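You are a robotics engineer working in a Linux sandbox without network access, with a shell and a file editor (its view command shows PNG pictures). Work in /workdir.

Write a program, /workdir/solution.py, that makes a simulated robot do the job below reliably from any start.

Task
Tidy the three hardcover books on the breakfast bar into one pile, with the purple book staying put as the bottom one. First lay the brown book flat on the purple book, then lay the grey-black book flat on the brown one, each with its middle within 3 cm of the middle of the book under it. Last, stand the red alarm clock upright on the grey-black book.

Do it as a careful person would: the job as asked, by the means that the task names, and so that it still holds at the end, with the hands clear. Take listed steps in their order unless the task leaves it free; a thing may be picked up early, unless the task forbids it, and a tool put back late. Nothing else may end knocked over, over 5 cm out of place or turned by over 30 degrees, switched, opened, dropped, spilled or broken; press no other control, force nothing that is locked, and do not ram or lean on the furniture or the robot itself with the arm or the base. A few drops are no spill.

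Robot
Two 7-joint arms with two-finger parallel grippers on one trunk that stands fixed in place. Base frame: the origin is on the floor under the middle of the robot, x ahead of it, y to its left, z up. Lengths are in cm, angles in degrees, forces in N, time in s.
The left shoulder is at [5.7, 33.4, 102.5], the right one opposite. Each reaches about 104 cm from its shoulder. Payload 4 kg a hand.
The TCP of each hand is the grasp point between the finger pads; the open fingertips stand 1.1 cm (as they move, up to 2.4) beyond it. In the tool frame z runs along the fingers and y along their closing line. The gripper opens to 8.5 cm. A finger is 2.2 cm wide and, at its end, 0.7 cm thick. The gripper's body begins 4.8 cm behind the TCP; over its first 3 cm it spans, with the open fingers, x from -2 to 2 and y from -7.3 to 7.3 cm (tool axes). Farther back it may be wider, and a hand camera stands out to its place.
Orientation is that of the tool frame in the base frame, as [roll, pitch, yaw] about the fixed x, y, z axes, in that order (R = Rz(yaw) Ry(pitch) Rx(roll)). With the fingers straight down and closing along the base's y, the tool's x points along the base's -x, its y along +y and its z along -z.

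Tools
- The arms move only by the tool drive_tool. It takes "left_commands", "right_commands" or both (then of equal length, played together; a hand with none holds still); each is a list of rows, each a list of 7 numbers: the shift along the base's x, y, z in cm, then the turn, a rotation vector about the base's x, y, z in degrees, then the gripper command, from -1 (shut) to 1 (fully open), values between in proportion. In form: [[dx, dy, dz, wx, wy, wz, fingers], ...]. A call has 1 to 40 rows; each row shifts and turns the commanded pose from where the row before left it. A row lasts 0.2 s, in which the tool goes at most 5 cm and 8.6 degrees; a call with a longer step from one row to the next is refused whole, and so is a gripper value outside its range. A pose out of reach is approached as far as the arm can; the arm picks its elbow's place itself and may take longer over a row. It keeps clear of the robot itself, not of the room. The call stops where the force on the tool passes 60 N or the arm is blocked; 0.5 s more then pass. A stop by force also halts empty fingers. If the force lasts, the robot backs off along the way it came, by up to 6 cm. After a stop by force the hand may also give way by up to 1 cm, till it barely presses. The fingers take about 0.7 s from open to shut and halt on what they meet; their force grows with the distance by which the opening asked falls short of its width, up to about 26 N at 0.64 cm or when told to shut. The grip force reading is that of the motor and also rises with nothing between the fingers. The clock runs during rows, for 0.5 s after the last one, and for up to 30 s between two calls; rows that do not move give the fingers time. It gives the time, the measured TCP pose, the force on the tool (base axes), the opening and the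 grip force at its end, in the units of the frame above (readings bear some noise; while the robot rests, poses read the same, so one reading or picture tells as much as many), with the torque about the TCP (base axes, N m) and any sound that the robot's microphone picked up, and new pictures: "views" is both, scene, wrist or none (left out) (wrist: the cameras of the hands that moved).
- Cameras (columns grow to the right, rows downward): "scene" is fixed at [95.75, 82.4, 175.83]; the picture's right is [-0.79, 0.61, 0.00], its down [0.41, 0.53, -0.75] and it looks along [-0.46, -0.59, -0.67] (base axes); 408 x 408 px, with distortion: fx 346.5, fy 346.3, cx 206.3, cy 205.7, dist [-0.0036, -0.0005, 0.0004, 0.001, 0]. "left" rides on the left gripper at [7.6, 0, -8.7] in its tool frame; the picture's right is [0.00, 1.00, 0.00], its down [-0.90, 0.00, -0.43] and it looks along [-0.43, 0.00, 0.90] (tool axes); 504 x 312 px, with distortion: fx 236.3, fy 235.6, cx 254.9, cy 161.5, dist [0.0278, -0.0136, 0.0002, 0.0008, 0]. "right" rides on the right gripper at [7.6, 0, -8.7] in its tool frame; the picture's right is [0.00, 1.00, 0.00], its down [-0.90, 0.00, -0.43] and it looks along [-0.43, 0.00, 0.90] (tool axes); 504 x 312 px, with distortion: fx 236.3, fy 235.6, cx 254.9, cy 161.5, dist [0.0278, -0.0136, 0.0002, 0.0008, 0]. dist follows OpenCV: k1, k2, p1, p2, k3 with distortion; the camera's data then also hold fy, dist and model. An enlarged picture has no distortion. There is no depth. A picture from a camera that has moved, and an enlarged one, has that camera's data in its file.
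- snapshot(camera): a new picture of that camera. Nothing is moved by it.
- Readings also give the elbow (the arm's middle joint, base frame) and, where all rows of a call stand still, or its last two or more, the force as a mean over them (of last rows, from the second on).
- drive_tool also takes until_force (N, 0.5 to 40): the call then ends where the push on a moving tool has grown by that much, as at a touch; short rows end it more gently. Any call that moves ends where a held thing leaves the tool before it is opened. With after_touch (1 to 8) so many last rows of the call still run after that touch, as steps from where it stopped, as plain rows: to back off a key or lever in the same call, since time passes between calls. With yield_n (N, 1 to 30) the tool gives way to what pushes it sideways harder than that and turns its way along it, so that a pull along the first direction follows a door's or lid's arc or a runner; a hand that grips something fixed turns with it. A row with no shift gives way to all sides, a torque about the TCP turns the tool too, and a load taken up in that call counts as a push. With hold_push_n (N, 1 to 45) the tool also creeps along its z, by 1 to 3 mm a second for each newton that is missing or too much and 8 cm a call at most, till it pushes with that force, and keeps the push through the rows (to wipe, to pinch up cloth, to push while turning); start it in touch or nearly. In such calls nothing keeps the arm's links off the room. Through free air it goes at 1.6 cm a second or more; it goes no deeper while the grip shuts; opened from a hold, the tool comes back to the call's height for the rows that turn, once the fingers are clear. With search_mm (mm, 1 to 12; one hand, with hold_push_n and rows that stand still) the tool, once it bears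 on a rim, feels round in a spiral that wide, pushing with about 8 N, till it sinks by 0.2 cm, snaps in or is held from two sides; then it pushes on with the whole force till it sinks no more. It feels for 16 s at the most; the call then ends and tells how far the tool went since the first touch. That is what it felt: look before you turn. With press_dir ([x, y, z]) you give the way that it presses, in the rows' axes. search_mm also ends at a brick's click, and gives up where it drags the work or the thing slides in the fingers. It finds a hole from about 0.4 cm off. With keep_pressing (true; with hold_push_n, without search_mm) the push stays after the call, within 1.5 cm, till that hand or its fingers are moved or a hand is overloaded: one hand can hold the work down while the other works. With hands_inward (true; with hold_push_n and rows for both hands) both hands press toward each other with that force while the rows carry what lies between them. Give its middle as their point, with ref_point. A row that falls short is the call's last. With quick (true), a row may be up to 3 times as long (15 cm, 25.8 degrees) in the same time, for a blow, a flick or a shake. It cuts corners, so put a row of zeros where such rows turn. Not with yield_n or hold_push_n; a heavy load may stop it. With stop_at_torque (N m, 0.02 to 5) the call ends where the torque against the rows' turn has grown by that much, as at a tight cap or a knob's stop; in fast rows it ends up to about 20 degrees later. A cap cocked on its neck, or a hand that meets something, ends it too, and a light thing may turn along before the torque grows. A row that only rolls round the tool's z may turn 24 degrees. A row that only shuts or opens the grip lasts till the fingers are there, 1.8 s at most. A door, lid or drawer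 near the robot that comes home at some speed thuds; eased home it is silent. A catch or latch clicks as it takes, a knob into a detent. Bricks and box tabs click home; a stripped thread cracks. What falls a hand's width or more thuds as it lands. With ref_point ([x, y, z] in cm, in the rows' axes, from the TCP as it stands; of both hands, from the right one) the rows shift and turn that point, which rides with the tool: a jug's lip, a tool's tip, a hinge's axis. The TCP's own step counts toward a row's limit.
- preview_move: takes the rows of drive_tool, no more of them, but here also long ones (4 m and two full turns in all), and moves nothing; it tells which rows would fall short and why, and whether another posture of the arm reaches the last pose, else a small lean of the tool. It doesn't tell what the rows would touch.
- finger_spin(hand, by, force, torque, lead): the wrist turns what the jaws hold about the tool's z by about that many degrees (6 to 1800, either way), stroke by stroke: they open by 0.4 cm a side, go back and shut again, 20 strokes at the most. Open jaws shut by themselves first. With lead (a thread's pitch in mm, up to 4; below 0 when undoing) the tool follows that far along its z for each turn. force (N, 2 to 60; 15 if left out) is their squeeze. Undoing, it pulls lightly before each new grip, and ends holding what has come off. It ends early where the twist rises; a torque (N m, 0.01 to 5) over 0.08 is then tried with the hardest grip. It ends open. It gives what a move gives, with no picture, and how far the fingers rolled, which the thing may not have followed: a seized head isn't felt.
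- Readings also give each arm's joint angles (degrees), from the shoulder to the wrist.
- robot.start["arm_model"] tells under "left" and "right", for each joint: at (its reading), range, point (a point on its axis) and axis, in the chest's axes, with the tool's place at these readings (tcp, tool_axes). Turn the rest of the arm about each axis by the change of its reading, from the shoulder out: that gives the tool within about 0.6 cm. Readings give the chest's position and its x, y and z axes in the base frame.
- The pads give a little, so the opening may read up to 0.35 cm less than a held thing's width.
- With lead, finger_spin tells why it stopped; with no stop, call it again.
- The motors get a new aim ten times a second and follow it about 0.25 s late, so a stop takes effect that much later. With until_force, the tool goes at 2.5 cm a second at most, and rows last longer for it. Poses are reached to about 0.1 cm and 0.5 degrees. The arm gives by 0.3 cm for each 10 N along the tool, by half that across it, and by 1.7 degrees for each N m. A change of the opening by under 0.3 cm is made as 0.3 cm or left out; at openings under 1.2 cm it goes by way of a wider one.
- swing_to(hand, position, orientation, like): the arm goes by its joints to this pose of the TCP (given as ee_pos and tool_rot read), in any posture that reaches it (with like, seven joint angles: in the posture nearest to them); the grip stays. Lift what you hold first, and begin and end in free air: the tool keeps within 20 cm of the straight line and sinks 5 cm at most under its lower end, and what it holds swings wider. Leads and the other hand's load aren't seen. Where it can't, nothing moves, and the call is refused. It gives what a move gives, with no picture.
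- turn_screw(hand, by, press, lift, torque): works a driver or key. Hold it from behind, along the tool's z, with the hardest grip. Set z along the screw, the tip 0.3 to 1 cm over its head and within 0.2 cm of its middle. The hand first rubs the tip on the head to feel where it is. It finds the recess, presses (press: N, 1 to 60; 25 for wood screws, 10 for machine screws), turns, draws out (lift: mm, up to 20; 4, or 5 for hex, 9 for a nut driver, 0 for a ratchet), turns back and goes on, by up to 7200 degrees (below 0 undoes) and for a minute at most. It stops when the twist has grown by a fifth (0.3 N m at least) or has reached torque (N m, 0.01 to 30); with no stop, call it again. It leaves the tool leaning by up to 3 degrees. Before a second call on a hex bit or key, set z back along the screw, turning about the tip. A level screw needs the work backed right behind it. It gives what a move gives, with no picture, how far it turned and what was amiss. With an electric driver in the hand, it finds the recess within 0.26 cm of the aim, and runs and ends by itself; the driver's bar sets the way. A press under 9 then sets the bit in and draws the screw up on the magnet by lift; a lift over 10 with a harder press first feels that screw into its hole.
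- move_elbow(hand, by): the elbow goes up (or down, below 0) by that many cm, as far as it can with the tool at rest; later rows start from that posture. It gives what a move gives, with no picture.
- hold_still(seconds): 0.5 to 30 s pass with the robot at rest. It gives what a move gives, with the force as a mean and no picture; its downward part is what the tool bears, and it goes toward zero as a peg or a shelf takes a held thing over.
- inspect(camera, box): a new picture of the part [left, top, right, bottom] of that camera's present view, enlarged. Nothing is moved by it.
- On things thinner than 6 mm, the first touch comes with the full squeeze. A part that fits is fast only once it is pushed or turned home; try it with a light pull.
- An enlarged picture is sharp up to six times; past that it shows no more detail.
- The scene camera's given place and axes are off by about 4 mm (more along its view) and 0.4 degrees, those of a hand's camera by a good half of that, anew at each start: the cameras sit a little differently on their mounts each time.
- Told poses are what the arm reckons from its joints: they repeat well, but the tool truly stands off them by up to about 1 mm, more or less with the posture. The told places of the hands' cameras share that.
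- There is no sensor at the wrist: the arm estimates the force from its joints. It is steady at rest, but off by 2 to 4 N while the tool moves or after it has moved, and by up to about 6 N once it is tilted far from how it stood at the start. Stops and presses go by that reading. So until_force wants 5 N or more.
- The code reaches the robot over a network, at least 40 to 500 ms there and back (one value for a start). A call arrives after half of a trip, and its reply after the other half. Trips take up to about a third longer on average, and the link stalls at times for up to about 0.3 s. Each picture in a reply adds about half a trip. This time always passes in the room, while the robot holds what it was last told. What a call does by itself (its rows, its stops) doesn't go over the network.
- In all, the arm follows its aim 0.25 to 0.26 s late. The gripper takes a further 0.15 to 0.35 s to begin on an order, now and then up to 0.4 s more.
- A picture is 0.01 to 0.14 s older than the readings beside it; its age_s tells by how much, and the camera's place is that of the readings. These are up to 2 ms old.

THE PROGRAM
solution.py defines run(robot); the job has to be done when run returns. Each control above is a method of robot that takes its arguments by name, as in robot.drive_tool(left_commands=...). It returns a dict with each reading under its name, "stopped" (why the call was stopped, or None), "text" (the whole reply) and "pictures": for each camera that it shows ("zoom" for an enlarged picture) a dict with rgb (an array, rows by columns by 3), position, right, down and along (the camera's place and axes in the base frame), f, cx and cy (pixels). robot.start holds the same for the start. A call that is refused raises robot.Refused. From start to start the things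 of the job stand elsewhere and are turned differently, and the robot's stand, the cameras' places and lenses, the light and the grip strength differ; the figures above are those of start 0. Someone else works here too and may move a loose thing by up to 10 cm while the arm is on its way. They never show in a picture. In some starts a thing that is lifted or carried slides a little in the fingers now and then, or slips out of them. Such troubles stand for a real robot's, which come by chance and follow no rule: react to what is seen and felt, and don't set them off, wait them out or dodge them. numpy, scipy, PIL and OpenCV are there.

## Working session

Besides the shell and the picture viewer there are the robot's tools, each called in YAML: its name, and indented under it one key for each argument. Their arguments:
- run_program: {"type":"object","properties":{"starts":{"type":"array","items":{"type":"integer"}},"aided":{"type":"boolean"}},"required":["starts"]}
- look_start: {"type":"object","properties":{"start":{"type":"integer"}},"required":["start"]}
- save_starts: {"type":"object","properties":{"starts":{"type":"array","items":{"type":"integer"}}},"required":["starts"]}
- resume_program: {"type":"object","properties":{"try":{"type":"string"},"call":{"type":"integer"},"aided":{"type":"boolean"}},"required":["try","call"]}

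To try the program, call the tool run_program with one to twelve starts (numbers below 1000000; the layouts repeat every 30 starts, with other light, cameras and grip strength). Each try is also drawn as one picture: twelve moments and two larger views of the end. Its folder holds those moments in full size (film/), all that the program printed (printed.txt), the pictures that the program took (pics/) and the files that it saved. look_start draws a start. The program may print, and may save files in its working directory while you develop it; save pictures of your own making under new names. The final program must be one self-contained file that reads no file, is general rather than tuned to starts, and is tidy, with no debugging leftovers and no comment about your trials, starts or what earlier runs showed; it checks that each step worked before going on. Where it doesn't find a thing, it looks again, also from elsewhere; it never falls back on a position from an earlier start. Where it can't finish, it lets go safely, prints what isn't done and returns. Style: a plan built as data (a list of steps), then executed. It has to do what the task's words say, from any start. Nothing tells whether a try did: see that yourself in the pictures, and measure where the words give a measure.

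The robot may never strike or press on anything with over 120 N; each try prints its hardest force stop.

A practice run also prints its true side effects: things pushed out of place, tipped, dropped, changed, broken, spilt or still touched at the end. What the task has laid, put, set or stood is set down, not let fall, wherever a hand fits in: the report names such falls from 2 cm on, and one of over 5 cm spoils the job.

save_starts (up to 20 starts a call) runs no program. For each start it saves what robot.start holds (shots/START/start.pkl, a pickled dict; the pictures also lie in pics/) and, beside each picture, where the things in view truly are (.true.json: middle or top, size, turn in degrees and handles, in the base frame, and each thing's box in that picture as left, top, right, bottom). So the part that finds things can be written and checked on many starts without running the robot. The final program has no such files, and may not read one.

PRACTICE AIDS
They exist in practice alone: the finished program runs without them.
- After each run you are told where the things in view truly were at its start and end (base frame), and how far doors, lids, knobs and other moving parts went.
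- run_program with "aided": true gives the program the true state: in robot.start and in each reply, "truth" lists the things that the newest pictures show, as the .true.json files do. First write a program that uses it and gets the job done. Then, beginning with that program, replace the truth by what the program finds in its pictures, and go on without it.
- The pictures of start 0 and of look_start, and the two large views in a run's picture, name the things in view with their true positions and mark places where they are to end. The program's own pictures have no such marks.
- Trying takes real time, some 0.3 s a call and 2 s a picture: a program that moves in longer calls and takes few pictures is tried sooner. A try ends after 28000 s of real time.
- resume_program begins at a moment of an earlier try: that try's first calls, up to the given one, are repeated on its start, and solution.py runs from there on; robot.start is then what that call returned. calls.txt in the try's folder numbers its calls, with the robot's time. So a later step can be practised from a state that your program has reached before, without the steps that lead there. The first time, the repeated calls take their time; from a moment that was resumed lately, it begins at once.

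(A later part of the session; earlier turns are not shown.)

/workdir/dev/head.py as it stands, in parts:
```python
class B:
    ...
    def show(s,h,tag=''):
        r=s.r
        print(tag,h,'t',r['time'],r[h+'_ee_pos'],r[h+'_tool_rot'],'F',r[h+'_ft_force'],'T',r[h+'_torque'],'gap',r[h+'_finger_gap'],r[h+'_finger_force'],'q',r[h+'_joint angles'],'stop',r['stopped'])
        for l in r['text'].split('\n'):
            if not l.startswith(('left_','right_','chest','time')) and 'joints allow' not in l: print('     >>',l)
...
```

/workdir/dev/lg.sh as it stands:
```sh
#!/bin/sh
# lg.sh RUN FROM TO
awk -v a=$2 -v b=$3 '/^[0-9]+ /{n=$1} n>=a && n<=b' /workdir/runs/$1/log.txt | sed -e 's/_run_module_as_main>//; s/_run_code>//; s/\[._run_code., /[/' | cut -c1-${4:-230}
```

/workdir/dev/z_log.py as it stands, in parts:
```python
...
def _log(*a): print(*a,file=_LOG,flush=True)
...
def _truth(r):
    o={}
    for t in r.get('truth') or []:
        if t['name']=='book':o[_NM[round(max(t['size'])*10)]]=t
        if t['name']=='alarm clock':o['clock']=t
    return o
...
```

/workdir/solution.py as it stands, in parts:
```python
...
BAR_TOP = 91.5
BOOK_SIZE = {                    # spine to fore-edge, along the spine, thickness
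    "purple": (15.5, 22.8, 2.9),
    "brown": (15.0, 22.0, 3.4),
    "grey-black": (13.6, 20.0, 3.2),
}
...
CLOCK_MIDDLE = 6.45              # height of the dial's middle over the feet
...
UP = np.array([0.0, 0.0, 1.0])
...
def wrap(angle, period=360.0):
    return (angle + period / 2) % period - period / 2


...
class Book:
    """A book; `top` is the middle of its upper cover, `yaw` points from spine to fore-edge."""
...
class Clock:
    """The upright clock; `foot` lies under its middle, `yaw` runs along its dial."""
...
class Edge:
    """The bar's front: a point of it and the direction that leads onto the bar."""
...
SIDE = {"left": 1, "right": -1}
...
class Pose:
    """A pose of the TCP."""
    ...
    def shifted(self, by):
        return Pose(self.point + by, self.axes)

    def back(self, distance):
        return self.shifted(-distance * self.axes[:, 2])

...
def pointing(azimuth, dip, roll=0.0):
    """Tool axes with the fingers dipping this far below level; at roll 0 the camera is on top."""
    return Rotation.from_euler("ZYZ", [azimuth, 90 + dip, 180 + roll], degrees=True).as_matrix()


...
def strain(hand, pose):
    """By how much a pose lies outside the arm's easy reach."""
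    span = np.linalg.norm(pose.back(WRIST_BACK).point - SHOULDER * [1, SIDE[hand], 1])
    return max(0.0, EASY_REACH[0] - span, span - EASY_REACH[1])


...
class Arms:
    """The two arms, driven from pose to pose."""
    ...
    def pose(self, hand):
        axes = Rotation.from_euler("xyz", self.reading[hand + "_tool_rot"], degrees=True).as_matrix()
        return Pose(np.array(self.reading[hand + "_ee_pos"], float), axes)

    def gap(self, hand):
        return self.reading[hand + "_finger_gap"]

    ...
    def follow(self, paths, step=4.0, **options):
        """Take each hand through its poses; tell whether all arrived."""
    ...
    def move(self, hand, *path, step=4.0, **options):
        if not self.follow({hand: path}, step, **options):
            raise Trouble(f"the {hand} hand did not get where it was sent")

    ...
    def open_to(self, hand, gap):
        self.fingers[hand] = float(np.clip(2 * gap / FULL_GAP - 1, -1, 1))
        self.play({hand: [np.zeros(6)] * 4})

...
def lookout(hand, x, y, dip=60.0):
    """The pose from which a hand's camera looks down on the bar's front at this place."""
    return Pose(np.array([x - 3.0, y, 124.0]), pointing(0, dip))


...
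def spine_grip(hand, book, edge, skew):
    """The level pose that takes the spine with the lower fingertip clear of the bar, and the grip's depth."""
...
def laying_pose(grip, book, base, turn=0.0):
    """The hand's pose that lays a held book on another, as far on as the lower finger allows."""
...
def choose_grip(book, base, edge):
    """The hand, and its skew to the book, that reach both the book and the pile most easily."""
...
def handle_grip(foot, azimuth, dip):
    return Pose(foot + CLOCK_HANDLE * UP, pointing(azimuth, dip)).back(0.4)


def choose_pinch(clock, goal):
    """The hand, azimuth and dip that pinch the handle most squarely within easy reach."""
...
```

View /workdir/runs/013_start0/film.png

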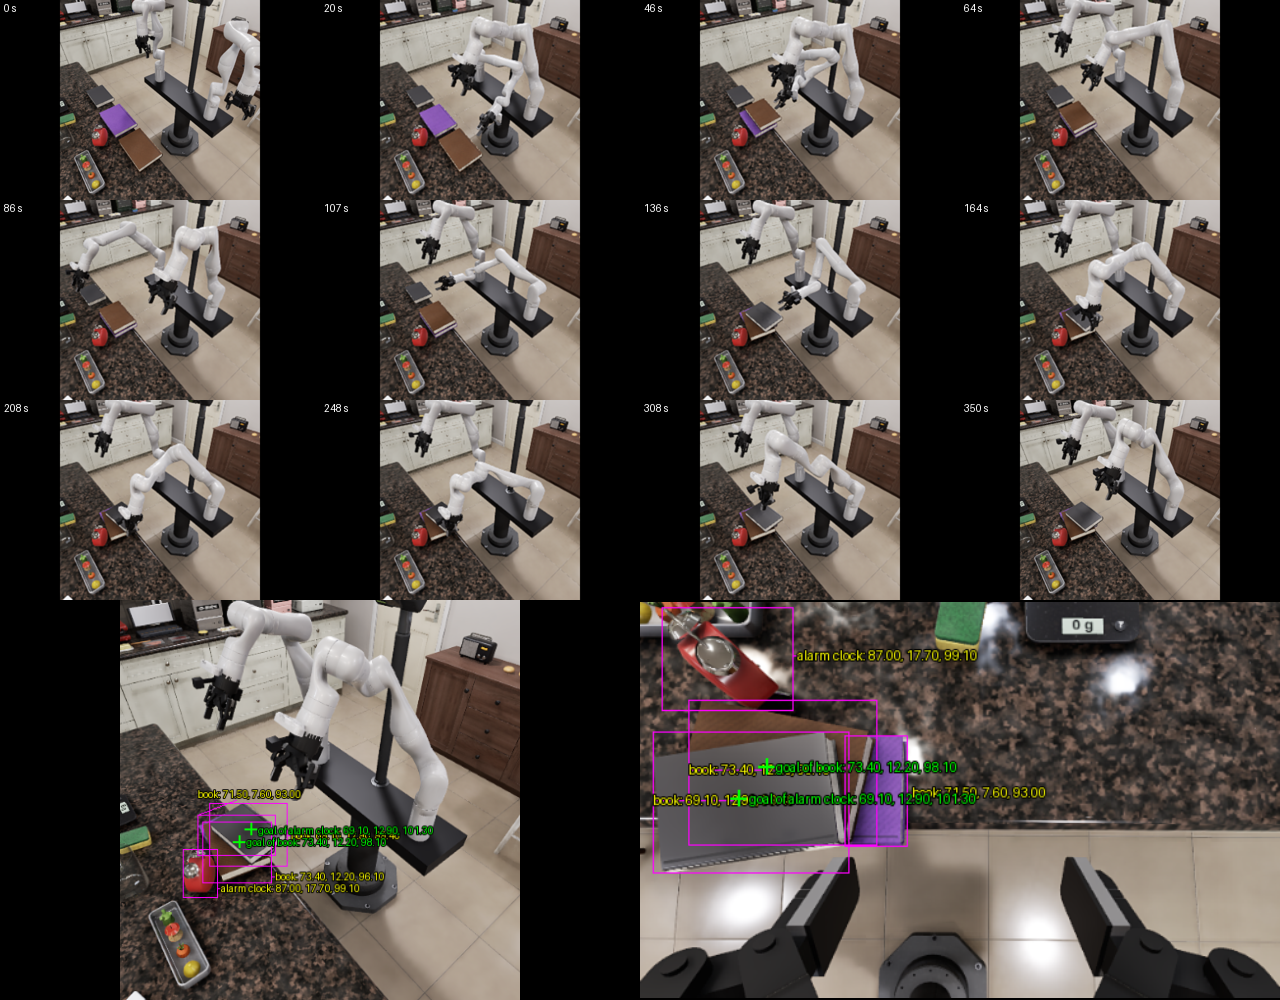

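```bash
cd /workdir; dev/lg.sh 013_start4 38 72 330| grep -v "clock True" | grep -v "book .* True"; echo; grep -B8 -A3 "## Trouble" runs/013_start2/log.txt | cut -c1-330; echo; grep -B14 -A22 -m1 "## Trouble" runs/013_start5/log.txt | cut -c1-250
```

```text
38 t=56.0 centre_book>slide_book>move right n=1 p=[51.34, -2.28, 96.73] r=[180.0, -40.0, 0.5] F=[3.1, 0.1, 3.3] gap=8.53 q=[62, 23, 16, 109, 50, 30, -88] 
39 t=57.9 centre_book>slide_book>move right n=6 p=[51.33, -2.25, 115.82] r=[-179.9, -40.0, 0.5] F=[2.0, 0.4, 2.6] gap=8.53 q=[56, 12, 8, 86, 32, 58, -60] 
40 t=59.3 stand_back>open_to right n=4 p=[51.37, -2.24, 115.78] r=[-180.0, -40.1, 0.5] F=[2.1, 0.3, 2.7] gap=8.53 q=[56, 12, 8, 86, 32, 58, -60] 
41 t=61.0 stand_back right n=6 p=[44.92, -2.29, 123.35] r=[-179.9, -40.1, 0.5] F=[2.3, 1.2, 2.3] gap=8.53 q=[62, 6, 5, 79, 34, 73, -60] 
42 t=62.8 survey>views_from left n=6 p=[53.29, 17.78, 123.97] r=[-179.6, -30.0, -0.2] F=[0.3, 0.8, 1.7] gap=8.53 q=[-102, -29, -79, 70, -36, 83, 11] 
42 t=62.8 survey>views_from right n=6 p=[53.3, -22.22, 124.03] r=[-179.8, -30.0, 0.0] F=[2.6, 1.0, 2.6] gap=8.53 q=[37, 3, 20, 75, 7, 73, -17] 
43 snap left ['survey', 'views_from', 'view'] TRUTH brown=[61.4, -2.5, 96.1] yaw0.0 tilt90 z[94.4, 97.8]
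44 snap right ['survey', 'views_from', 'view'] 
## Next: lay the grey-black book on the brown book
45 t=64.4 lay_book>move right n=1 p=[53.18, -19.78, 124.06] r=[179.7, -30.0, 0.0] F=[1.6, -1.2, 2.3] gap=8.53 q=[39, 5, 18, 74, 10, 74, -21] 
46 t=69.2 lay_book>take_book>move left n=15 p=[45.39, -30.67, 93.2] r=[-90.1, -0.1, -94.6] F=[1.6, 2.3, 2.1] gap=5.64 q=[-83, -121, -34, 64, -72, 62, 28] 
47 snap right ['lay_book', 'take_book', 'view'] 
48 t=70.3 lay_book>take_book>move left n=1 p=[49.21, -30.89, 93.09] r=[-90.1, -0.1, -95.2] F=[1.7, 1.8, 0.9] gap=5.64 q=[-87, -120, -35, 62, -73, 58, 27] 
49 snap right ['lay_book', 'take_book', 'view'] 
50 t=72.9 lay_book>take_book>feel left n=9 p=[53.29, -31.38, 93.08] r=[-89.9, 0.3, -95.2] F=[0.6, 2.8, 1.1] gap=5.64 q=[-91, -118, -35, 57, -72, 55, 26] 
51 t=74.9 lay_book>take_book>open_to left n=4 p=[53.27, -31.37, 93.13] r=[-89.8, 0.3, -95.2] F=[0.3, 2.6, 3.4] gap=3.16 q=[-91, -118, -35, 57, -72, 55, 26] 
52 t=76.0 lay_book>take_book>move left n=3 p=[51.4, -31.35, 93.12] r=[-89.9, 0.2, -94.8] F=[2.8, 2.1, 0.6] gap=3.16 q=[-89, -118, -35, 58, -72, 57, 26] 
53 t=77.8 lay_book>take_book>open_to left n=4 p=[51.39, -31.35, 93.13] r=[-90.0, -0.3, -94.8] F=[0.9, 2.6, 1.1] gap=5.64 q=[-89, -118, -35, 58, -72, 57, 25] 
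54 snap right ['lay_book', 'take_book', 'view'] TRUTH grey-black=[59.1, -31.9, 93.1] yaw0.0 tilt90 z[91.5, 94.7]
55 t=79.3 lay_book>take_book>feel left n=4 p=[53.27, -31.28, 93.13] r=[-89.8, 0.1, -94.8] F=[0.8, 1.9, 1.9] gap=5.64 q=[-91, -118, -36, 57, -71, 55, 25] 
56 t=81.1 lay_book>take_book>open_to left n=4 p=[53.24, -31.3, 93.12] r=[-89.8, 0.2, -94.8] F=[0.4, 1.7, 2.3] gap=3.16 q=[-91, -118, -36, 57, -71, 55, 25] 
57 t=82.9 lay_book>move left n=6 p=[53.19, -31.32, 101.06] r=[-90.4, 0.0, -94.8] F=[2.0, 2.1, -4.1] gap=3.16 q=[-90, -111, -36, 59, -73, 55, 35] 
58 snap right ['lay_book', 'view'] TRUTH grey-black=[59.1, -32.0, 101.0] yaw-166.0 tilt90 z[99.3, 102.6]
59 t=90.5 lay_book>move left n=22 p=[50.84, -2.31, 101.38] r=[-90.1, 0.0, -94.9] F=[1.2, 2.7, -3.1] gap=3.16 q=[-150, -126, 54, 126, -130, 118, 55] 
60 snap right ['lay_book', 'view'] TRUTH grey-black=[57.0, -3.2, 101.3] yaw-180.0 tilt90 z[99.6, 103.0]
61 t=91.7 lay_book>move left n=1 p=[50.99, -1.56, 101.32] r=[-90.1, 0.3, -95.4] F=[0.6, 1.6, -4.4] gap=3.16 q=[-151, -126, 55, 127, -131, 118, 55] 
62 snap right ['lay_book', 'view'] TRUTH grey-black=[57.1, -2.5, 101.2] yaw155.0 tilt90 z[99.5, 102.9]
63 t=92.6 lay_book>feel left n=4 p=[51.0, -1.56, 101.28] r=[-90.1, 0.3, -95.4] F=[0.8, 1.5, -4.5] gap=3.16 q=[-151, -126, 55, 127, -131, 118, 55] 
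      >> left hand out of reach, approached as far as the arm can: row 1 (row 1: joint 2, 6 at its end (1 is at the shoulder); short by 0.6 cm and 0.0 degrees)
64 t=94.4 lay_book>open_to left n=4 p=[50.99, -1.56, 101.27] r=[-90.2, 0.2, -95.9] F=[0.5, 2.0, -2.4] gap=5.27 q=[-152, -126, 55, 128, -132, 118, 55] 
65 t=95.2 lay_book>move left n=3 p=[51.0, -1.56, 101.28] r=[-90.2, 0.2, -95.9] F=[0.6, 2.1, -2.6] gap=5.27 q=[-152, -126, 55, 128, -132, 118, 55] 
      >> left hand out of reach, approached as far as the arm can: row 1 (row 1: joint 2, 6 at its end (1 is at the shoulder); short by 1.9 cm and 0.0 degrees)
## Trouble: the left hand did not get where it was sent
66 t=95.9 stand_back left n=3 p=[50.91, -1.64, 101.4] r=[-89.9, 0.0, -95.9] F=[0.2, 2.0, -2.1] gap=5.27 q=[-151, -126, 55, 128, -131, 118, 55] 
      >> left hand out of reach, approached as far as the arm can: row 1 (row 1: joint 2, 6 at its end (1 is at the shoulder); short by 1.7 cm and 0.0 degrees)
67 t=99.3 stand_back left n=14 p=[53.3, 17.86, 124.01] r=[179.9, -29.6, 0.0] F=[0.2, 0.4, -0.3] gap=8.53 q=[-122, -54, -40, 71, -81, 118, 31] 
      >> heard: thud, thud
68 t=100.1 survey>views_from left n=1 p=[53.21, 17.79, 123.96] r=[-179.9, -30.5, -0.1] F=[-0.7, 0.4, 0.1] gap=8.53 q=[-121, -54, -41, 72, -79, 116, 31] 
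68 t=100.1 survey>views_from right n=1 p=[53.24, -22.2, 123.9] r=[179.7, -30.0, 0.0] F=[2.8, 1.4, 2.4] gap=8.53 q=[37, 3, 20, 75, 8, 73, -18] 
69 snap left ['survey', 'views_from', 'view'] TRUTH grey-black=[38.3, 1.5, 1.6] yaw70.0 tilt90 z[0.0, 3.2]
70 snap right ['survey', 'views_from', 'view'] 
      book grey-black False [ 56.93  -2.48 102.83] [0.1 0.  0. ] err [18.63 -3.98 99.63]
71 t=102.6 survey>views_from left n=3 p=[53.24, 27.69, 123.93] r=[-180.0, -44.8, -0.1] F=[-1.0, 0.1, 1.0] gap=8.53 q=[-114, -48, -43, 93, -74, 94, 50] 
71 t=102.6 survey>views_from right n=3 p=[53.24, -32.24, 124.0] r=[-179.4, -44.8, -0.3] F=[2.9, 1.5, 3.6] gap=8.53 q=[37, -10, 28, 96, 12, 49, -11] 
72 snap left ['survey', 'views_from', 'view'] 

      clock True [84.3  -4.28 91.5 ] [7.79 0.68] err (array([0.1 , 0.42, 0.1 ]), 3)
85 t=135.6 _run_code>stand_clock>move right n=5 p=[78.17, -5.96, 109.93] r=[179.8, -60.2, 15.1] F=[-0.9, -0.6, -1.7] gap=8.52 q=[28, 31, 8, 84, 32, 7, -39] 
86 snap right ['_run_code', 'stand_clock', 'view'] 
      clock True [84.33 -4.33 91.5 ] [8.16 0.63] err (array([0.13, 0.37, 0.1 ]), 3)
87 t=137.6 _run_code>stand_clock>move right n=4 p=[84.02, -4.37, 106.52] r=[-179.2, -60.2, 14.3] F=[-1.2, -1.6, -1.9] gap=8.52 q=[24, 41, 4, 72, 31, 8, -37] 
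88 t=140.2 _run_code>stand_clock>open_to right n=4 p=[84.0, -4.35, 106.48] r=[-179.2, -60.2, 14.3] F=[-0.9, -1.6, -1.4] gap=0.36 q=[24, 41, 4, 72, 31, 8, -37] 
89 t=142.0 _run_code>stand_clock>move right n=8 p=[83.98, -4.34, 113.72] r=[-179.2, -60.2, 14.3] F=[-2.0, -1.4, -2.4] gap=0.0 q=[20, 38, -6, 64, 29, 20, -30] STOP stopped in row 6 (right hand): the held thing left the tool; the commanded pose is now the measured one
      >> stopped in row 6 (right hand): the held thing left the tool; the commanded pose is now the measured one
## Trouble: the right hand did not get where it was sent
90 t=144.5 _run_code>stand_back>open_to right n=4 p=[83.99, -4.36, 113.75] r=[-179.2, -60.2, 14.3] F=[-2.3, -1.1, -2.7] gap=8.52 q=[20, 38, -6, 64, 29, 20, -30] 
91 t=146.3 _run_module_as_main>_run_code>stand_back right n=5 p=[75.64, -6.61, 118.67] r=[-179.2, -60.2, 14.3] F=[-0.8, -0.8, -1.4] gap=8.52 q=[21, 24, -4, 78, 29, 20, -31] 
92 t=148.8 _run_code>survey>views_from left n=6 p=[58.41, 22.94, 124.05] r=[-179.8, -30.1, 0.0] F=[-0.2, -1.1, -0.1] gap=8.52 q=[-137, -14, -136, 66, -8, 74, -2] 

      book brown True [61.56  7.7  97.8 ] [-0.5  0.   0. ] err [0.06 0.2  0.  ]
      book purple True [61.51  7.87 94.4 ] [-0.3  0.   0. ] err [ 0.01  0.27 -0.05]
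## Next: stand the alarm clock on the grey-black book
79 t=135.3 _run_code>stand_clock>move left n=2 p=[53.25, 33.91, 124.03] r=[-179.6, -30.0, -0.2] F=[1.9, -1.0, 0.0] gap=8.52 q=[32, 0, 34, 78, -1, 72, 2] 
80 t=137.0 _run_code>stand_clock>move right n=4 p=[63.53, -7.24, 115.1] r=[179.8, -54.7, -14.9] F=[2.8, -1.7, 1.4] gap=8.52 q=[75, 27, 48, 84, 31, 44, -68] 
81 snap right ['_run_code', 'stand_clock', 'view'] 
      clock True [ 75.8 -10.4  91.5] [164.92   0.66] err (array([-0.1,  0. ,  0.1]), 0)
82 t=139.3 _run_code>stand_clock>move right n=5 p=[69.91, -8.91, 110.58] r=[-180.0, -55.1, -15.1] F=[2.3, -1.7, 1.8] gap=8.52 q=[64, 34, 45, 82, 27, 35, -66] 
83 snap right ['_run_code', 'stand_clock', 'view'] 
      clock True [ 75.75 -10.48  91.5 ] [163.53   0.64] err (array([-0.15, -0.08,  0.1 ]), -1)
84 t=141.3 _run_code>stand_clock>move right n=4 p=[75.43, -10.4, 106.53] r=[179.9, -55.1, -15.1] F=[3.0, -1.8, 1.2] gap=8.52 q=[56, 40, 41, 78, 24, 30, -64] 
85 t=144.2 _run_code>stand_clock>open_to right n=4 p=[75.39, -10.39, 106.58] r=[-180.0, -55.2, -15.1] F=[2.8, -1.6, 1.4] gap=0.36 q=[56, 40, 41, 78, 24, 30, -64] 
86 t=146.7 _run_code>stand_clock>move right n=8 p=[75.42, -10.4, 117.64] r=[-179.9, -55.2, -15.2] F=[2.9, -1.7, 0.9] gap=0.0 q=[51, 34, 36, 64, 22, 45, -53] STOP stopped in row 8 (right hand): the held thing left the tool; the commanded pose is now t
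      >> stopped in row 8 (right hand): the held thing left the tool; the commanded pose is now the measured one
## Trouble: the clock slipped out of the fingers
87 t=149.1 _run_code>stand_back>open_to right n=4 p=[75.42, -10.39, 117.61] r=[-180.0, -55.2, -15.1] F=[2.8, -1.8, 1.0] gap=8.48 q=[51, 34, 36, 64, 22, 45, -53] 
88 t=151.1 _run_module_as_main>_run_code>stand_back right n=6 p=[67.49, -8.25, 123.32] r=[-179.9, -55.2, -15.2] F=[1.8, -2.6, 2.1] gap=8.48 q=[63, 26, 39, 67, 27, 54, -56] 
89 t=153.4 _run_code>survey>views_from left n=4 p=[53.27, 28.01, 124.01] r=[-179.9, -30.1, -0.2] F=[0.1, 0.1, -1.2] gap=8.52 q=[36, 1, 29, 78, 4, 72, -8] 
89 t=153.4 _run_code>survey>views_from right n=4 p=[53.29, -12.06, 124.0] r=[-179.8, -30.1, -0.1] F=[2.8, -2.1, 1.5] gap=8.48 q=[55, 10, 28, 68, 9, 76, -28] 
90 snap left ['survey', 'views_from', 'view'] TRUTH clock=[83.7, -1.2, 94.0] yaw68.0 tilt92 z[90.9, 97.0]
91 snap right ['survey', 'views_from', 'view'] 
      clock True [80.15 -1.22 91.5 ] [67.32  0.47] err (array([-3.55, -0.02,  5.2 ]), -1)
      book grey-black True [ 61.64   7.62 101.  ] [-0.2  0.   0. ] err [0.04 0.32 0.  ]
      book brown True [61.56  7.7  97.8 ] [-0.5  0.   0. ] err [0.06 0.2  0.  ]
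      book purple True [61.51  7.87 94.4 ] [-0.3  0.   0. ] err [ 0.01  0.27 -0.05]
## Next: stand the alarm clock on the grey-black book
92 t=156.3 _run_code>stand_clock>move left n=2 p=[53.35, 33.86, 124.03] r=[179.9, -30.1, 0.3] F=[1.5, -0.1, -2.3] gap=8.52 q=[30, 1, 33, 78, -2, 71, 2] 
93 t=159.2 _run_code>stand_clock>move right n=7 p=[70.76, -10.73, 113.95] r=[179.9, -59.6, 45.1] F=[2.2, -2.2, -0.5] gap=8.48 q=[-16, 27, -31, 87, -48, 27, 74] 
94 snap right ['_run_code', 'stand_clock', 'view'] 
      clock True [80.24 -1.89 91.5 ] [107.07   0.58] err (array([-3.46, -0.69,  5.2 ]), 39)
95 t=161.2 _run_code>stand_clock>move right n=4 p=[75.79, -6.33, 109.97] r=[179.7, -59.9, 45.4] F=[2.0, -3.0, -0.3] gap=8.48 q=[-8, 36, -29, 80, -45, 22, 73] 
96 snap right ['_run_code', 'stand_clock', 'view'] 
      clock True [80.73 -1.21 91.5 ] [99.06  0.54] err (array([-2.97, -0.01,  5.2 ]), 31)
97 t=163.4 _run_code>stand_clock>move right n=4 p=[80.42, -1.51, 106.56] r=[-179.5, -60.2, 44.3] F=[0.8, -2.6, 0.1] gap=8.48 q=[0, 44, -24, 71, -42, 20, 68] 
98 t=165.8 _run_code>stand_clock>open_to right n=4 p=[80.38, -1.5, 106.56] r=[-179.4, -60.1, 44.2] F=[1.2, -2.2, 0.1] gap=0.0 q=[0, 44, -24, 71, -42, 20, 68] 
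## Trouble: the fingers missed the clock's handle
99 t=168.1 _run_code>stand_back>open_to right n=4 p=[80.38, -1.5, 106.56] r=[-179.4, -60.1, 44.2] F=[1.3, -2.3, 0.2] gap=8.52 q=[0, 44, -24, 71, -42, 20, 68] 
```

View /workdir/runs/013_start4/film.png

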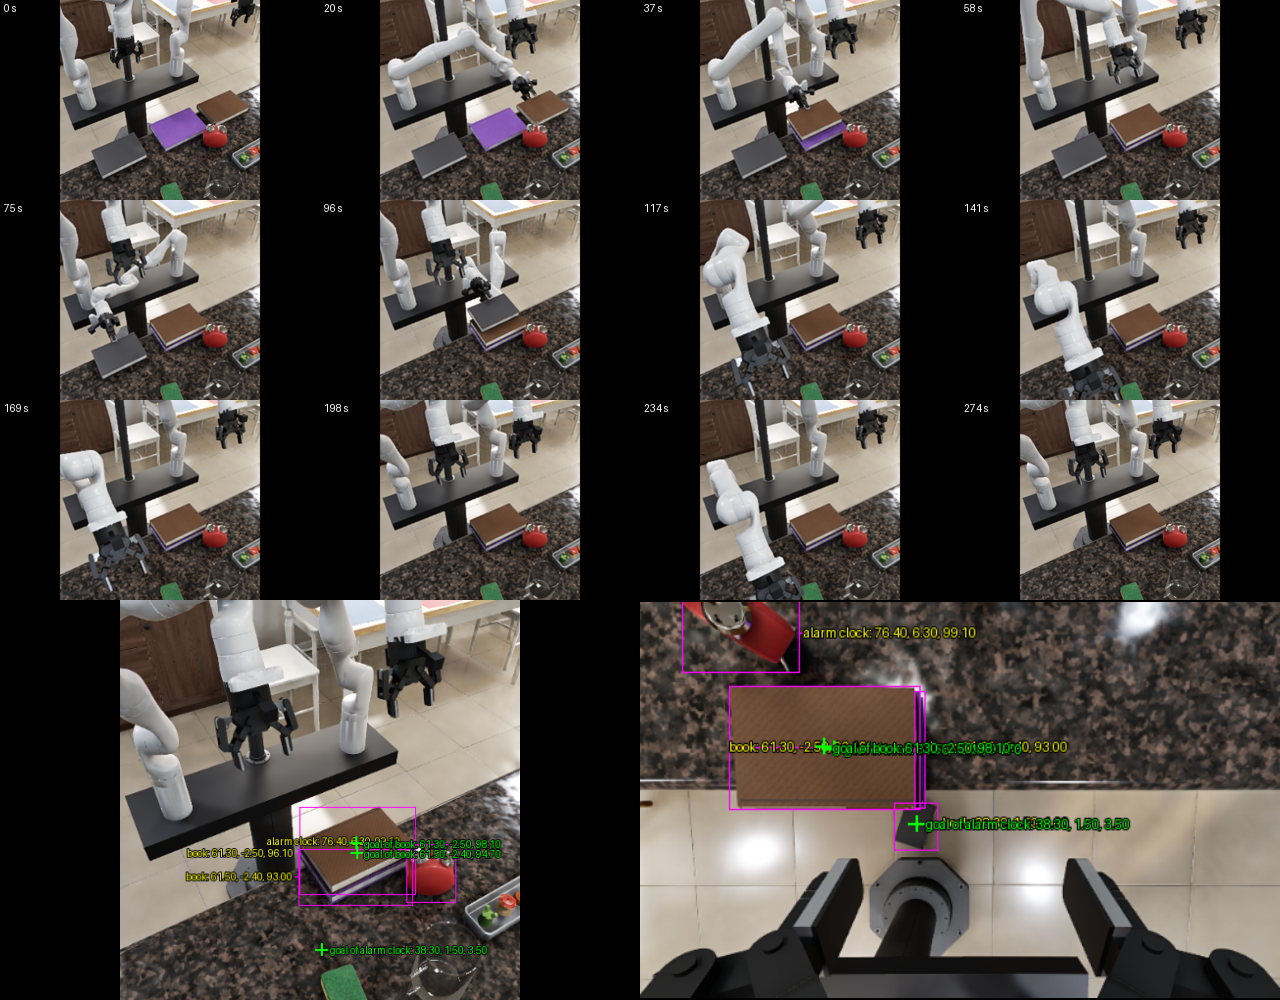

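```bash
cd /workdir; cat > dev/x1.py <<'E'
def _run(robot):
    arms=Arms(robot)
    def swing(h,pose,like):
        try:
            arms.reading=robot.swing_to(hand=h,position=pose.point.tolist(),orientation=Rotation.from_matrix(pose.axes).as_euler('xyz',degrees=True).tolist(),like=like)
        except robot.Refused as e: _log('refused',e)
    like=[20,15,0,65,10,75,-18]
    for h in SIDE: swing(h,lookout(h,57,SIDE[h]*22,52),like)
    T=_truth(robot.snapshot(camera='scene')); px,py,_=T['purple']['centre']; edge=Edge(np.array([px-5.2,0,BAR_TOP]),0)
    bk={n:Book(n,np.array([px-2,py+d,BAR_TOP+BOOK_SIZE[n][2]])) for n,d in(('brown',26.9),('grey-black',-29.6))}
    for n,z in(('brown',94.4),('grey-black',97.8)):
        for h in SIDE: swing(h,lookout(h,px-5.2,py+SIDE[h]*20),like)
        base=Book('purple',np.array([px,py,z+1]))
        h,skew=choose_grip(bk[n],base,edge); g,_=spine_grip(h,bk[n],edge,skew)
        arms.follow({h:[g.back(8)]})
        arms.reading=robot.move_elbow(hand=h,by=30); _log(arms.reading[h+'_elbow'])
        turn=min(range(-30,31,5),key=lambda t: strain(h,laying_pose(g,bk[n],base,t))+0.25*abs(t))
        L=laying_pose(g,bk[n],base,turn)
        arms.follow({h:[g.back(8).shifted(8*UP),L.shifted(3*UP),L]})
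        arms.follow({h:[L.back(6)]})
        arms.follow({h:[lookout(h,px-5.2,py+SIDE[h]*20)]})
E
cat src/*.py dev/z_log.py dev/x1.py > solution.py
```

```text
(no output)
```

run_program:
  starts: [0,4,5,8]
  aided: true

```text
start 0: the program ran to its end; ended at 46 s after 17 calls; force stops 0; side effects: none; picture: runs/014_start0/film.png
truly, at the start (base frame, cm): book middle [71.8, 34.5, 93.2], turned -46.0 degrees; book middle [71.5, 7.6, 93.0], turned 0.0 degrees; book middle [71.0, -22.0, 93.1], turned 0.0 degrees; alarm clock middle [87.0, 17.7, 99.1], turned 49.0 degrees
truly, at the end (base frame, cm): book middle [71.8, 34.5, 93.2], turned -46.0 degrees; book middle [71.5, 7.6, 93.0], turned 0.0 degrees; book middle [71.0, -22.0, 93.1], turned 0.0 degrees; alarm clock middle [87.0, 17.7, 99.1], turned 49.0 degrees

start 4: the program ran to its end; ended at 44 s after 17 calls; force stops 0; side effects: none; picture: runs/014_start4/film.png
truly, at the start (base frame, cm): book middle [61.8, 24.5, 93.2], turned -46.0 degrees; book middle [61.5, -2.4, 93.0], turned 0.0 degrees; book middle [61.0, -32.0, 93.1], turned 0.0 degrees; alarm clock middle [76.4, 6.3, 99.1], turned -126.0 degrees
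truly, at the end (base frame, cm): book middle [61.8, 24.5, 93.2], turned -46.0 degrees; book middle [61.5, -2.4, 93.0], turned 0.0 degrees; book middle [61.0, -32.0, 93.1], turned 0.0 degrees; alarm clock middle [76.4, 6.3, 99.1], turned -126.0 degrees

start 5: the program ran to its end; ended at 53 s after 17 calls; force stops 0; side effects: none; picture: runs/014_start5/film.png
truly, at the start (base frame, cm): book middle [61.8, 34.5, 93.2], turned -46.0 degrees; book middle [61.5, 7.6, 93.0], turned 0.0 degrees; book middle [61.0, -22.0, 93.1], turned 0.0 degrees; alarm clock middle [75.9, -10.4, 99.1], turned 165.0 degrees
truly, at the end (base frame, cm): book middle [61.8, 34.5, 93.2], turned -46.0 degrees; book middle [61.5, 7.6, 93.0], turned 0.0 degrees; book middle [61.0, -22.0, 93.1], turned 0.0 degrees; alarm clock middle [75.9, -10.4, 99.1], turned 165.0 degrees
truly, parts that move: kitchen scale tare button slides from 0 (shut) to 2 (open) mm: -0 at the start, -0 to -0 on the way, -0 at the end

start 8: the program ran to its end; ended at 49 s after 17 calls; force stops 0; side effects: none; picture: runs/014_start8/film.png
truly, at the start (base frame, cm): book middle [71.8, 24.5, 93.2], turned -46.0 degrees; book middle [71.5, -2.4, 93.0], turned 0.0 degrees; book middle [71.0, -32.0, 93.1], turned 0.0 degrees; alarm clock middle [90.4, -10.4, 99.1], turned -21.0 degrees
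truly, at the end (base frame, cm): book middle [71.8, 24.5, 93.2], turned -46.0 degrees; book middle [71.5, -2.4, 93.0], turned 0.0 degrees; book middle [71.0, -32.0, 93.1], turned 0.0 degrees; alarm clock middle [90.4, -10.4, 99.1], turned -21.0 degrees
truly, parts that move: kitchen scale tare button slides from 0 (shut) to 2 (open) mm: -0 at the start, -0 to -0 on the way, -0 at the end
```

```bash
cd /workdir; for s in 0 4 5 8; do dev/lg.sh 014_start$s 0 100 300 | sed -e 's/F=\[[^]]*\]//; s/_run_module_as_main//' | grep -v snap; echo; done
```

```text
1 t=6.0 swing left n=0 p=[54.0, 21.98, 124.05] r=[-179.9, -38.1, 0.0]  gap=8.53 q=[-1, 0, -22, 83, 15, 62, -24] 
2 t=15.3 swing right n=0 p=[53.96, -21.96, 124.02] r=[179.9, -38.3, 0.1]  gap=8.53 q=[28, -1, 7, 84, 15, 61, -24] 
4 t=17.2 swing left n=0 p=[63.26, 27.59, 123.98] r=[179.8, -30.0, 0.0]  gap=8.53 q=[9, 16, 2, 59, 2, 75, -6] 
5 t=19.5 swing right n=0 p=[63.33, -12.36, 124.0] r=[-179.9, -30.0, -0.1]  gap=8.53 q=[29, 23, 6, 49, 10, 81, -24] 
6 t=23.4 _run_code right n=15 p=[55.66, 31.58, 93.21] r=[90.0, 0.1, 109.9]  gap=8.53 q=[84, 71, 29, 76, 110, 50, -70] 
7 t=24.7 _run_code right n=0 p=[55.68, 31.55, 93.24] r=[90.1, 0.0, 109.8]  gap=8.53 q=[77, 68, 16, 76, 117, 58, -66] 
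      >> right hand out of reach, approached as far as the arm can: row 1
[15.21, 5.07, 117.89]
8 t=27.4 _run_code right n=10 p=[60.71, 7.4, 97.09] r=[89.6, -0.1, 110.4]  gap=8.53 q=[62, 54, 19, 117, 149, 74, -98] 
9 t=28.4 _run_code right n=2 p=[55.08, 5.44, 97.13] r=[90.1, 0.2, 110.0]  gap=8.53 q=[67, 53, 17, 126, 144, 80, -100] 
10 t=32.1 _run_code right n=15 p=[63.3, -12.44, 123.98] r=[-179.7, -29.9, -0.3]  gap=8.53 q=[22, 24, -7, 48, 16, 81, -27] 
11 t=32.9 swing left n=0 p=[63.26, 27.6, 123.99] r=[179.8, -30.0, 0.1]  gap=8.53 q=[9, 16, 2, 59, 2, 75, -6] 
12 t=34.3 swing right n=0 p=[63.31, -12.41, 123.96] r=[-179.8, -29.9, -0.2]  gap=8.53 q=[30, 23, 7, 49, 9, 80, -23] 
13 t=37.8 _run_code left n=15 p=[55.62, -22.05, 93.06] r=[-89.7, 0.2, -89.9]  gap=8.53 q=[77, 69, 11, 74, 98, 72, -56] 
14 t=38.7 _run_code left n=0 p=[55.63, -22.04, 93.05] r=[-89.9, 0.0, -90.1]  gap=8.53 q=[77, 68, 11, 75, 98, 72, -56] 
      >> left hand out of reach, approached as far as the arm can: row 1
[15.52, -5.01, 117.8]
15 t=41.8 _run_code left n=12 p=[61.01, 7.66, 100.52] r=[-89.8, 0.1, -89.8]  gap=8.53 q=[60, 47, 18, 126, 132, 75, -93] 
16 t=42.8 _run_code left n=2 p=[55.01, 7.55, 100.32] r=[-90.1, 0.0, -90.2]  gap=8.53 q=[66, 46, 16, 133, 125, 79, -95] 
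17 t=46.2 _run_code left n=14 p=[63.25, 27.49, 124.03] r=[179.9, -29.9, -0.1]  gap=8.53 q=[7, 16, 0, 59, 4, 75, -7] 

1 t=6.3 swing left n=0 p=[54.05, 22.0, 123.99] r=[179.8, -37.9, 0.3]  gap=8.53 q=[19, 0, -2, 83, 14, 62, -24] 
2 t=15.6 swing right n=0 p=[53.99, -22.02, 123.96] r=[179.9, -38.1, 0.4]  gap=8.53 q=[18, 0, -2, 84, 14, 61, -23] 
4 t=17.1 swing left n=0 p=[53.3, 17.51, 124.0] r=[-179.9, -30.1, -0.2]  gap=8.53 q=[22, 6, -4, 72, 14, 75, -26] 
5 t=18.5 swing right n=0 p=[53.31, -22.43, 123.96] r=[-179.8, -30.0, -0.2]  gap=8.53 q=[17, 4, -1, 75, 9, 73, -19] 
6 t=22.1 _run_code right n=15 p=[45.19, 25.36, 93.27] r=[89.7, 0.5, 84.9]  gap=8.53 q=[80, 72, -5, 64, 96, 91, -45] 
7 t=22.9 _run_code right n=0 p=[45.21, 25.32, 93.29] r=[89.9, 0.4, 85.1]  gap=8.53 q=[80, 72, -5, 65, 96, 91, -46] 
      >> right hand out of reach, approached as far as the arm can: row 1
[13.6, 6.21, 115.89]
8 t=25.9 _run_code right n=11 p=[50.89, -2.41, 97.02] r=[90.0, 0.0, 84.9]  gap=8.53 q=[66, 52, -1, 122, 108, 89, -84] 
9 t=26.8 _run_code right n=2 p=[44.87, -1.79, 97.11] r=[90.1, -0.1, 85.0]  gap=8.53 q=[73, 52, -5, 125, 99, 94, -86] 
10 t=30.1 _run_code right n=13 p=[53.4, -22.49, 124.05] r=[-180.0, -30.1, -0.1]  gap=8.53 q=[23, 4, 6, 75, 9, 73, -18] 
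11 t=30.9 swing left n=0 p=[53.32, 17.58, 123.97] r=[-180.0, -30.1, -0.1]  gap=8.53 q=[22, 6, -4, 72, 14, 75, -26] 
12 t=32.1 swing right n=0 p=[53.26, -22.4, 124.07] r=[179.8, -30.1, 0.1]  gap=8.53 q=[16, 4, -2, 75, 10, 73, -19] 
13 t=35.7 _run_code left n=15 p=[45.46, -31.32, 93.1] r=[-89.8, 0.2, -94.5]  gap=8.53 q=[82, 72, 0, 62, 99, 81, -45] 
14 t=36.6 _run_code left n=0 p=[45.47, -31.28, 93.1] r=[-90.0, 0.1, -94.7]  gap=8.53 q=[82, 72, 0, 63, 99, 81, -46] 
      >> left hand out of reach, approached as far as the arm can: row 1
[12.0, -6.61, 115.3]
15 t=39.7 _run_code left n=12 p=[50.92, -2.33, 100.46] r=[-90.1, -0.4, -94.9]  gap=8.53 q=[69, 46, 4, 124, 118, 83, -83] 
16 t=40.7 _run_code left n=2 p=[44.9, -1.9, 100.41] r=[-90.0, 0.1, -95.0]  gap=8.53 q=[76, 46, 0, 129, 109, 88, -85] 
17 t=44.1 _run_code left n=14 p=[53.33, 17.55, 124.07] r=[-179.9, -30.0, 0.0]  gap=8.53 q=[32, 6, 8, 72, 12, 75, -25] 

1 t=9.3 swing left n=0 p=[54.04, 22.02, 124.03] r=[179.8, -37.9, 0.1]  gap=8.52 q=[20, 0, -1, 83, 14, 62, -23] 
2 t=18.8 swing right n=0 p=[54.03, -22.03, 124.01] r=[-180.0, -37.8, 0.0]  gap=8.52 q=[6, 0, -14, 83, 14, 62, -23] 
4 t=20.8 swing left n=0 p=[53.28, 27.64, 123.96] r=[179.8, -30.2, -0.1]  gap=8.52 q=[14, 2, 5, 77, 4, 71, -9] 
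5 t=23.0 swing right n=0 p=[53.32, -12.34, 124.0] r=[-179.9, -30.2, 0.1]  gap=8.52 q=[30, 10, -3, 68, 17, 77, -33] 
6 t=27.2 _run_code right n=14 p=[45.53, 32.21, 93.22] r=[89.8, -0.2, 104.9]  gap=8.52 q=[83, 68, 5, 75, 107, 72, -57] 
7 t=28.3 _run_code right n=0 p=[45.5, 32.21, 93.29] r=[89.8, -0.2, 104.9]  gap=8.52 q=[83, 68, 5, 75, 107, 72, -56] 
      >> right hand out of reach, approached as far as the arm can: row 1
[11.28, 5.71, 118.2]
8 t=31.8 _run_code right n=10 p=[50.75, 7.56, 97.01] r=[90.0, 0.0, 105.0]  gap=8.52 q=[72, 52, 9, 123, 128, 81, -91] 
9 t=33.1 _run_code right n=2 p=[45.05, 5.93, 97.16] r=[90.0, 0.0, 105.1]  gap=8.52 q=[78, 52, 7, 130, 121, 86, -94] 
10 t=37.4 _run_code right n=14 p=[53.19, -12.52, 123.98] r=[180.0, -29.8, 0.1]  gap=8.52 q=[38, 10, 7, 68, 14, 77, -31] 
11 t=38.4 swing left n=0 p=[53.29, 27.62, 123.98] r=[179.9, -30.2, -0.1]  gap=8.52 q=[14, 2, 5, 77, 4, 71, -9] 
12 t=39.8 swing right n=0 p=[53.32, -12.43, 123.94] r=[179.9, -29.8, 0.1]  gap=8.52 q=[34, 10, 2, 67, 16, 77, -32] 
13 t=44.0 _run_code left n=16 p=[45.4, -23.6, 93.12] r=[-89.8, 0.0, -79.9]  gap=8.52 q=[79, 73, -5, 61, 93, 94, -44] 
14 t=45.0 _run_code left n=0 p=[45.47, -23.62, 93.07] r=[-89.8, -0.1, -79.8]  gap=8.52 q=[79, 73, -5, 61, 93, 94, -44] 
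      >> left hand out of reach, approached as far as the arm can: row 1
[14.02, -6.4, 114.8]
15 t=48.3 _run_code left n=12 p=[50.77, 6.98, 100.51] r=[-89.9, -0.2, -75.2]  gap=8.52 q=[64, 47, -4, 121, 100, 91, -78] 
16 t=49.5 _run_code left n=2 p=[44.93, 5.31, 100.32] r=[-90.1, 0.4, -75.0]  gap=8.52 q=[70, 47, -7, 122, 91, 95, -78] 
17 t=52.9 _run_code left n=13 p=[53.35, 27.59, 124.03] r=[179.8, -29.7, -0.1]  gap=8.52 q=[21, 2, 12, 76, 4, 72, -9] 

1 t=6.6 swing left n=0 p=[54.02, 21.96, 124.04] r=[-179.9, -37.9, 0.2]  gap=8.53 q=[-10, 1, -31, 82, 15, 62, -24] 
2 t=16.0 swing right n=0 p=[53.97, -21.99, 124.02] r=[179.6, -37.8, 0.2]  gap=8.53 q=[27, 0, 6, 83, 15, 62, -24] 
4 t=18.6 swing left n=0 p=[63.25, 17.52, 123.99] r=[-179.9, -29.8, -0.1]  gap=8.53 q=[25, 20, 8, 54, 6, 78, -17] 
5 t=20.5 swing right n=0 p=[63.35, -22.4, 123.95] r=[179.9, -29.7, -0.1]  gap=8.53 q=[18, 18, 6, 57, 5, 76, -13] 
6 t=24.1 _run_code right n=15 p=[55.2, 24.6, 93.31] r=[90.0, 0.3, 90.3]  gap=8.53 q=[80, 70, 16, 69, 92, 68, -51] 
7 t=25.3 _run_code right n=0 p=[55.22, 24.54, 93.29] r=[90.2, 0.2, 90.4]  gap=8.53 q=[75, 70, 6, 69, 100, 74, -51] 
      >> right hand out of reach, approached as far as the arm can: row 1
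[16.62, 5.0, 117.01]
8 t=28.1 _run_code right n=10 p=[60.99, -2.43, 97.1] r=[90.1, 0.0, 89.9]  gap=8.53 q=[61, 53, 12, 118, 126, 76, -88] 
9 t=29.1 _run_code right n=2 p=[54.97, -2.38, 97.07] r=[90.2, 0.0, 90.1]  gap=8.53 q=[66, 52, 9, 124, 119, 81, -90] 
10 t=32.4 _run_code right n=14 p=[63.28, -22.29, 123.87] r=[179.9, -29.7, 0.0]  gap=8.53 q=[13, 18, -2, 57, 8, 76, -15] 
11 t=33.2 swing left n=0 p=[63.31, 17.61, 123.97] r=[-179.9, -29.8, -0.2]  gap=8.53 q=[25, 20, 8, 54, 6, 78, -17] 
12 t=34.3 swing right n=0 p=[63.26, -22.39, 123.97] r=[179.8, -29.8, 0.0]  gap=8.53 q=[18, 18, 6, 57, 5, 76, -13] 
13 t=38.6 _run_code left n=15 p=[55.58, -29.58, 93.22] r=[-89.9, 0.0, -105.3]  gap=8.53 q=[83, 70, 26, 76, 106, 54, -66] 
14 t=40.1 _run_code left n=0 p=[55.58, -29.57, 93.18] r=[-89.9, -0.1, -105.3]  gap=8.53 q=[74, 68, 8, 75, 115, 65, -61] 
      >> left hand out of reach, approached as far as the arm can: row 1
[17.08, -4.41, 118.2]
15 t=43.6 _run_code left n=11 p=[60.67, -2.3, 100.4] r=[-90.0, -0.1, -104.9]  gap=8.53 q=[57, 47, 13, 122, 146, 75, -92] 
16 t=45.4 _run_code left n=2 p=[55.0, -0.62, 100.28] r=[-90.1, -0.1, -104.9]  gap=8.53 q=[61, 46, 11, 131, 141, 82, -94] 
17 t=48.9 _run_code left n=14 p=[63.3, 17.58, 124.02] r=[-179.7, -30.1, -0.3]  gap=8.53 q=[14, 20, -11, 54, 16, 78, -22] 
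```

```bash
cd /workdir; cat > dev/x2.py <<'E'
MODE='handle'
def _run(robot):
    arms=Arms(robot)
    T=_truth(robot.snapshot(camera='scene')); c=T['clock']; foot=np.array([*c['centre'][:2],BAR_TOP]); goal=np.array([*T['grey-black']['centre'][:2],101.0])
    hand,az,dip=choose_pinch(Clock(foot,c['yaw']),goal)
    if MODE=='handle': g=handle_grip(foot,az,dip)
    else: g=Pose(foot+CLOCK_MIDDLE*UP,pointing(wrap(c['yaw'],180),55)).back(2.2)
    arms.move(hand,g.back(15),g,step=2.5); arms.open_to(hand,0)
    def rep():
        t=_truth(robot.snapshot(camera=hand)).get('clock'); _log('   REL',t and (np.array(t['centre'])-arms.pose(hand).point,t['tilt'],t['yaw']),arms.gap(hand),arms.reading[hand+'_finger_force'])
    rep()
    for k in range(7):
        arms.follow({hand:[arms.pose(hand).shifted(1.6*UP)]},1.7); rep()
        if arms.gap(hand)<0.1: return
    d=(goal-foot)*[1,1,0]
    for k in range(7):
        arms.follow({hand:[arms.pose(hand).shifted(d/7)]},1.7); rep()
        if arms.gap(hand)<0.1: return
E
cat src/*.py dev/z_log.py dev/x2.py > solution.py; grep -n "snap right" runs/013_start2/log.txt | grep survey | head
```

```text
14:10 snap right ['survey', 'views_from', 'view'] 
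22:13 snap right ['survey', 'views_from', 'view'] 
57:37 snap right ['survey', 'views_from', 'view'] 
74:47 snap right ['survey', 'views_from', 'view'] 
109:71 snap right ['survey', 'views_from', 'view'] 
126:81 snap right ['survey', 'views_from', 'view'] 
149:94 snap right ['survey', 'views_from', 'view'] 
177:112 snap right ['survey', 'views_from', 'view'] 
```

resume_program:
  try: "013_start5"
  call: 78
  aided: true

```text
start 5: the program ran to its end; ended at 149 s after 16 calls; force stops 0; side effects: alarm clock tipped; alarm clock was dropped, not set down; picture: runs/015_start5/film.png
truly, at the start (base frame, cm): book middle [61.8, 34.5, 93.2], turned -46.0 degrees; book middle [61.5, 7.6, 93.0], turned 0.0 degrees; book middle [61.0, -22.0, 93.1], turned 0.0 degrees; alarm clock middle [75.9, -10.4, 99.1], turned 165.0 degrees
truly, at the end (base frame, cm): book middle [61.5, 7.5, 96.1], turned 2.0 degrees; book middle [61.5, 7.6, 93.0], turned 1.0 degrees; book middle [61.6, 7.3, 99.4], turned 2.0 degrees; alarm clock middle [84.3, -0.2, 94.7], turned 82.0 degrees; sponge middle [88.6, -11.6, 94.2]; measuring jug middle [94.5, 3.0, 98.5], turned -86.0 degrees; kitchen scale tare button middle [86.4, -35.5, 93.4], slid to -0.0 (shut 0.0, open 0.2); kitchen scale middle [95.0, -30.0, 92.4], turned -90.0 degrees; broccoli stalk middle [89.0, 22.0, 93.9], turned -90.0 degrees; kitchen faucet tap lever middle [114.3, -13.1, 98.4], turned to -0.0 degrees (shut 0.0, open 40.0); kitchen faucet spout middle [120.3, -14.0, 118.5], turned to 40.0 degrees (shut 0.0, open 60.0)
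truly, parts that move: kitchen scale tare button slides from 0 (shut) to 2 (open) mm: -0 at the start, -0 to -0 on the way, -0 at the end; kitchen faucet tap lever turns from 0 (shut) to 40 (open) degrees: -0 at the start, -0 to -0 on the way, -0 at the end; kitchen faucet spout turns from 0 (shut) to 60 (open) degrees: 40 at the start, 40 to 40 on the way, 40 at the end
```

```bash
cd /workdir; cat runs/015*/log.txt | sed -e 's/_run_module_as_main//' | cut -c1-220 | grep -v snap
```

```text
2 t=137.2 >_run_code>move right n=12 p=[75.67, -10.37, 106.5] r=[179.8, -54.8, -15.0] F=[2.9, -1.9, 1.6] gap=8.52 q=[52, 39, 35, 77, 31, 32, -68] 
3 t=140.1 >_run_code>open_to right n=4 p=[75.6, -10.36, 106.59] r=[179.8, -54.9, -15.0] F=[2.9, -2.0, 1.2] gap=0.36 q=[52, 39, 35, 77, 31, 32, -68] 
   REL (array([ 0.2 , -0.34, -7.39]), 1, 165.0) 0.36 40.7
5 t=141.6 >_run_code right n=1 p=[75.61, -10.4, 108.12] r=[179.8, -54.8, -15.0] F=[2.7, -2.2, -2.0] gap=0.36 q=[52, 38, 34, 76, 30, 34, -66] 
   REL (array([ 0.19, -0.3 , -7.42]), 1, 165.0) 0.36 40.0
7 t=142.9 >_run_code right n=1 p=[75.61, -10.36, 109.71] r=[179.9, -54.8, -15.0] F=[2.3, -1.6, -2.1] gap=0.36 q=[51, 37, 33, 74, 30, 36, -64] 
   REL (array([ 0.19, -0.34, -7.31]), 1, 165.0) 0.36 40.3
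9 t=144.4 >_run_code right n=1 p=[75.62, -10.32, 111.35] r=[179.9, -54.8, -15.0] F=[2.4, -2.5, -0.2] gap=0.36 q=[50, 36, 32, 72, 29, 38, -62] 
   REL (array([ 0.18, -0.28, -7.45]), 1, 165.0) 0.36 40.3
11 t=145.7 >_run_code right n=1 p=[75.57, -10.42, 112.95] r=[179.9, -54.8, -15.1] F=[2.7, -1.9, -0.9] gap=0.36 q=[50, 35, 32, 70, 28, 40, -60] 
   REL (array([ 0.23, -0.28, -7.35]), 1, 165.0) 0.36 40.3
13 t=147.1 >_run_code right n=1 p=[75.62, -10.35, 114.47] r=[179.8, -54.7, -15.0] F=[1.9, -2.5, -2.1] gap=0.36 q=[49, 35, 31, 68, 28, 42, -59] 
   REL (array([ 0.18, -0.25, -7.37]), 1, 165.0) 0.36 40.3
15 t=148.4 >_run_code right n=1 p=[75.61, -10.32, 116.26] r=[180.0, -54.7, -15.1] F=[1.9, -1.4, 1.6] gap=0.0 q=[48, 34, 30, 65, 27, 45, -57] 
      >> heard: thud
   REL (array([ 10.39,   7.12, -19.76]), 90, 105.0) 0.0 25.6
```

```bash
cd /workdir; sed -i "s/^MODE='handle'/MODE='body'/" dev/x2.py; cat src/*.py dev/z_log.py dev/x2.py > solution.py
```

```text
(no output)
```

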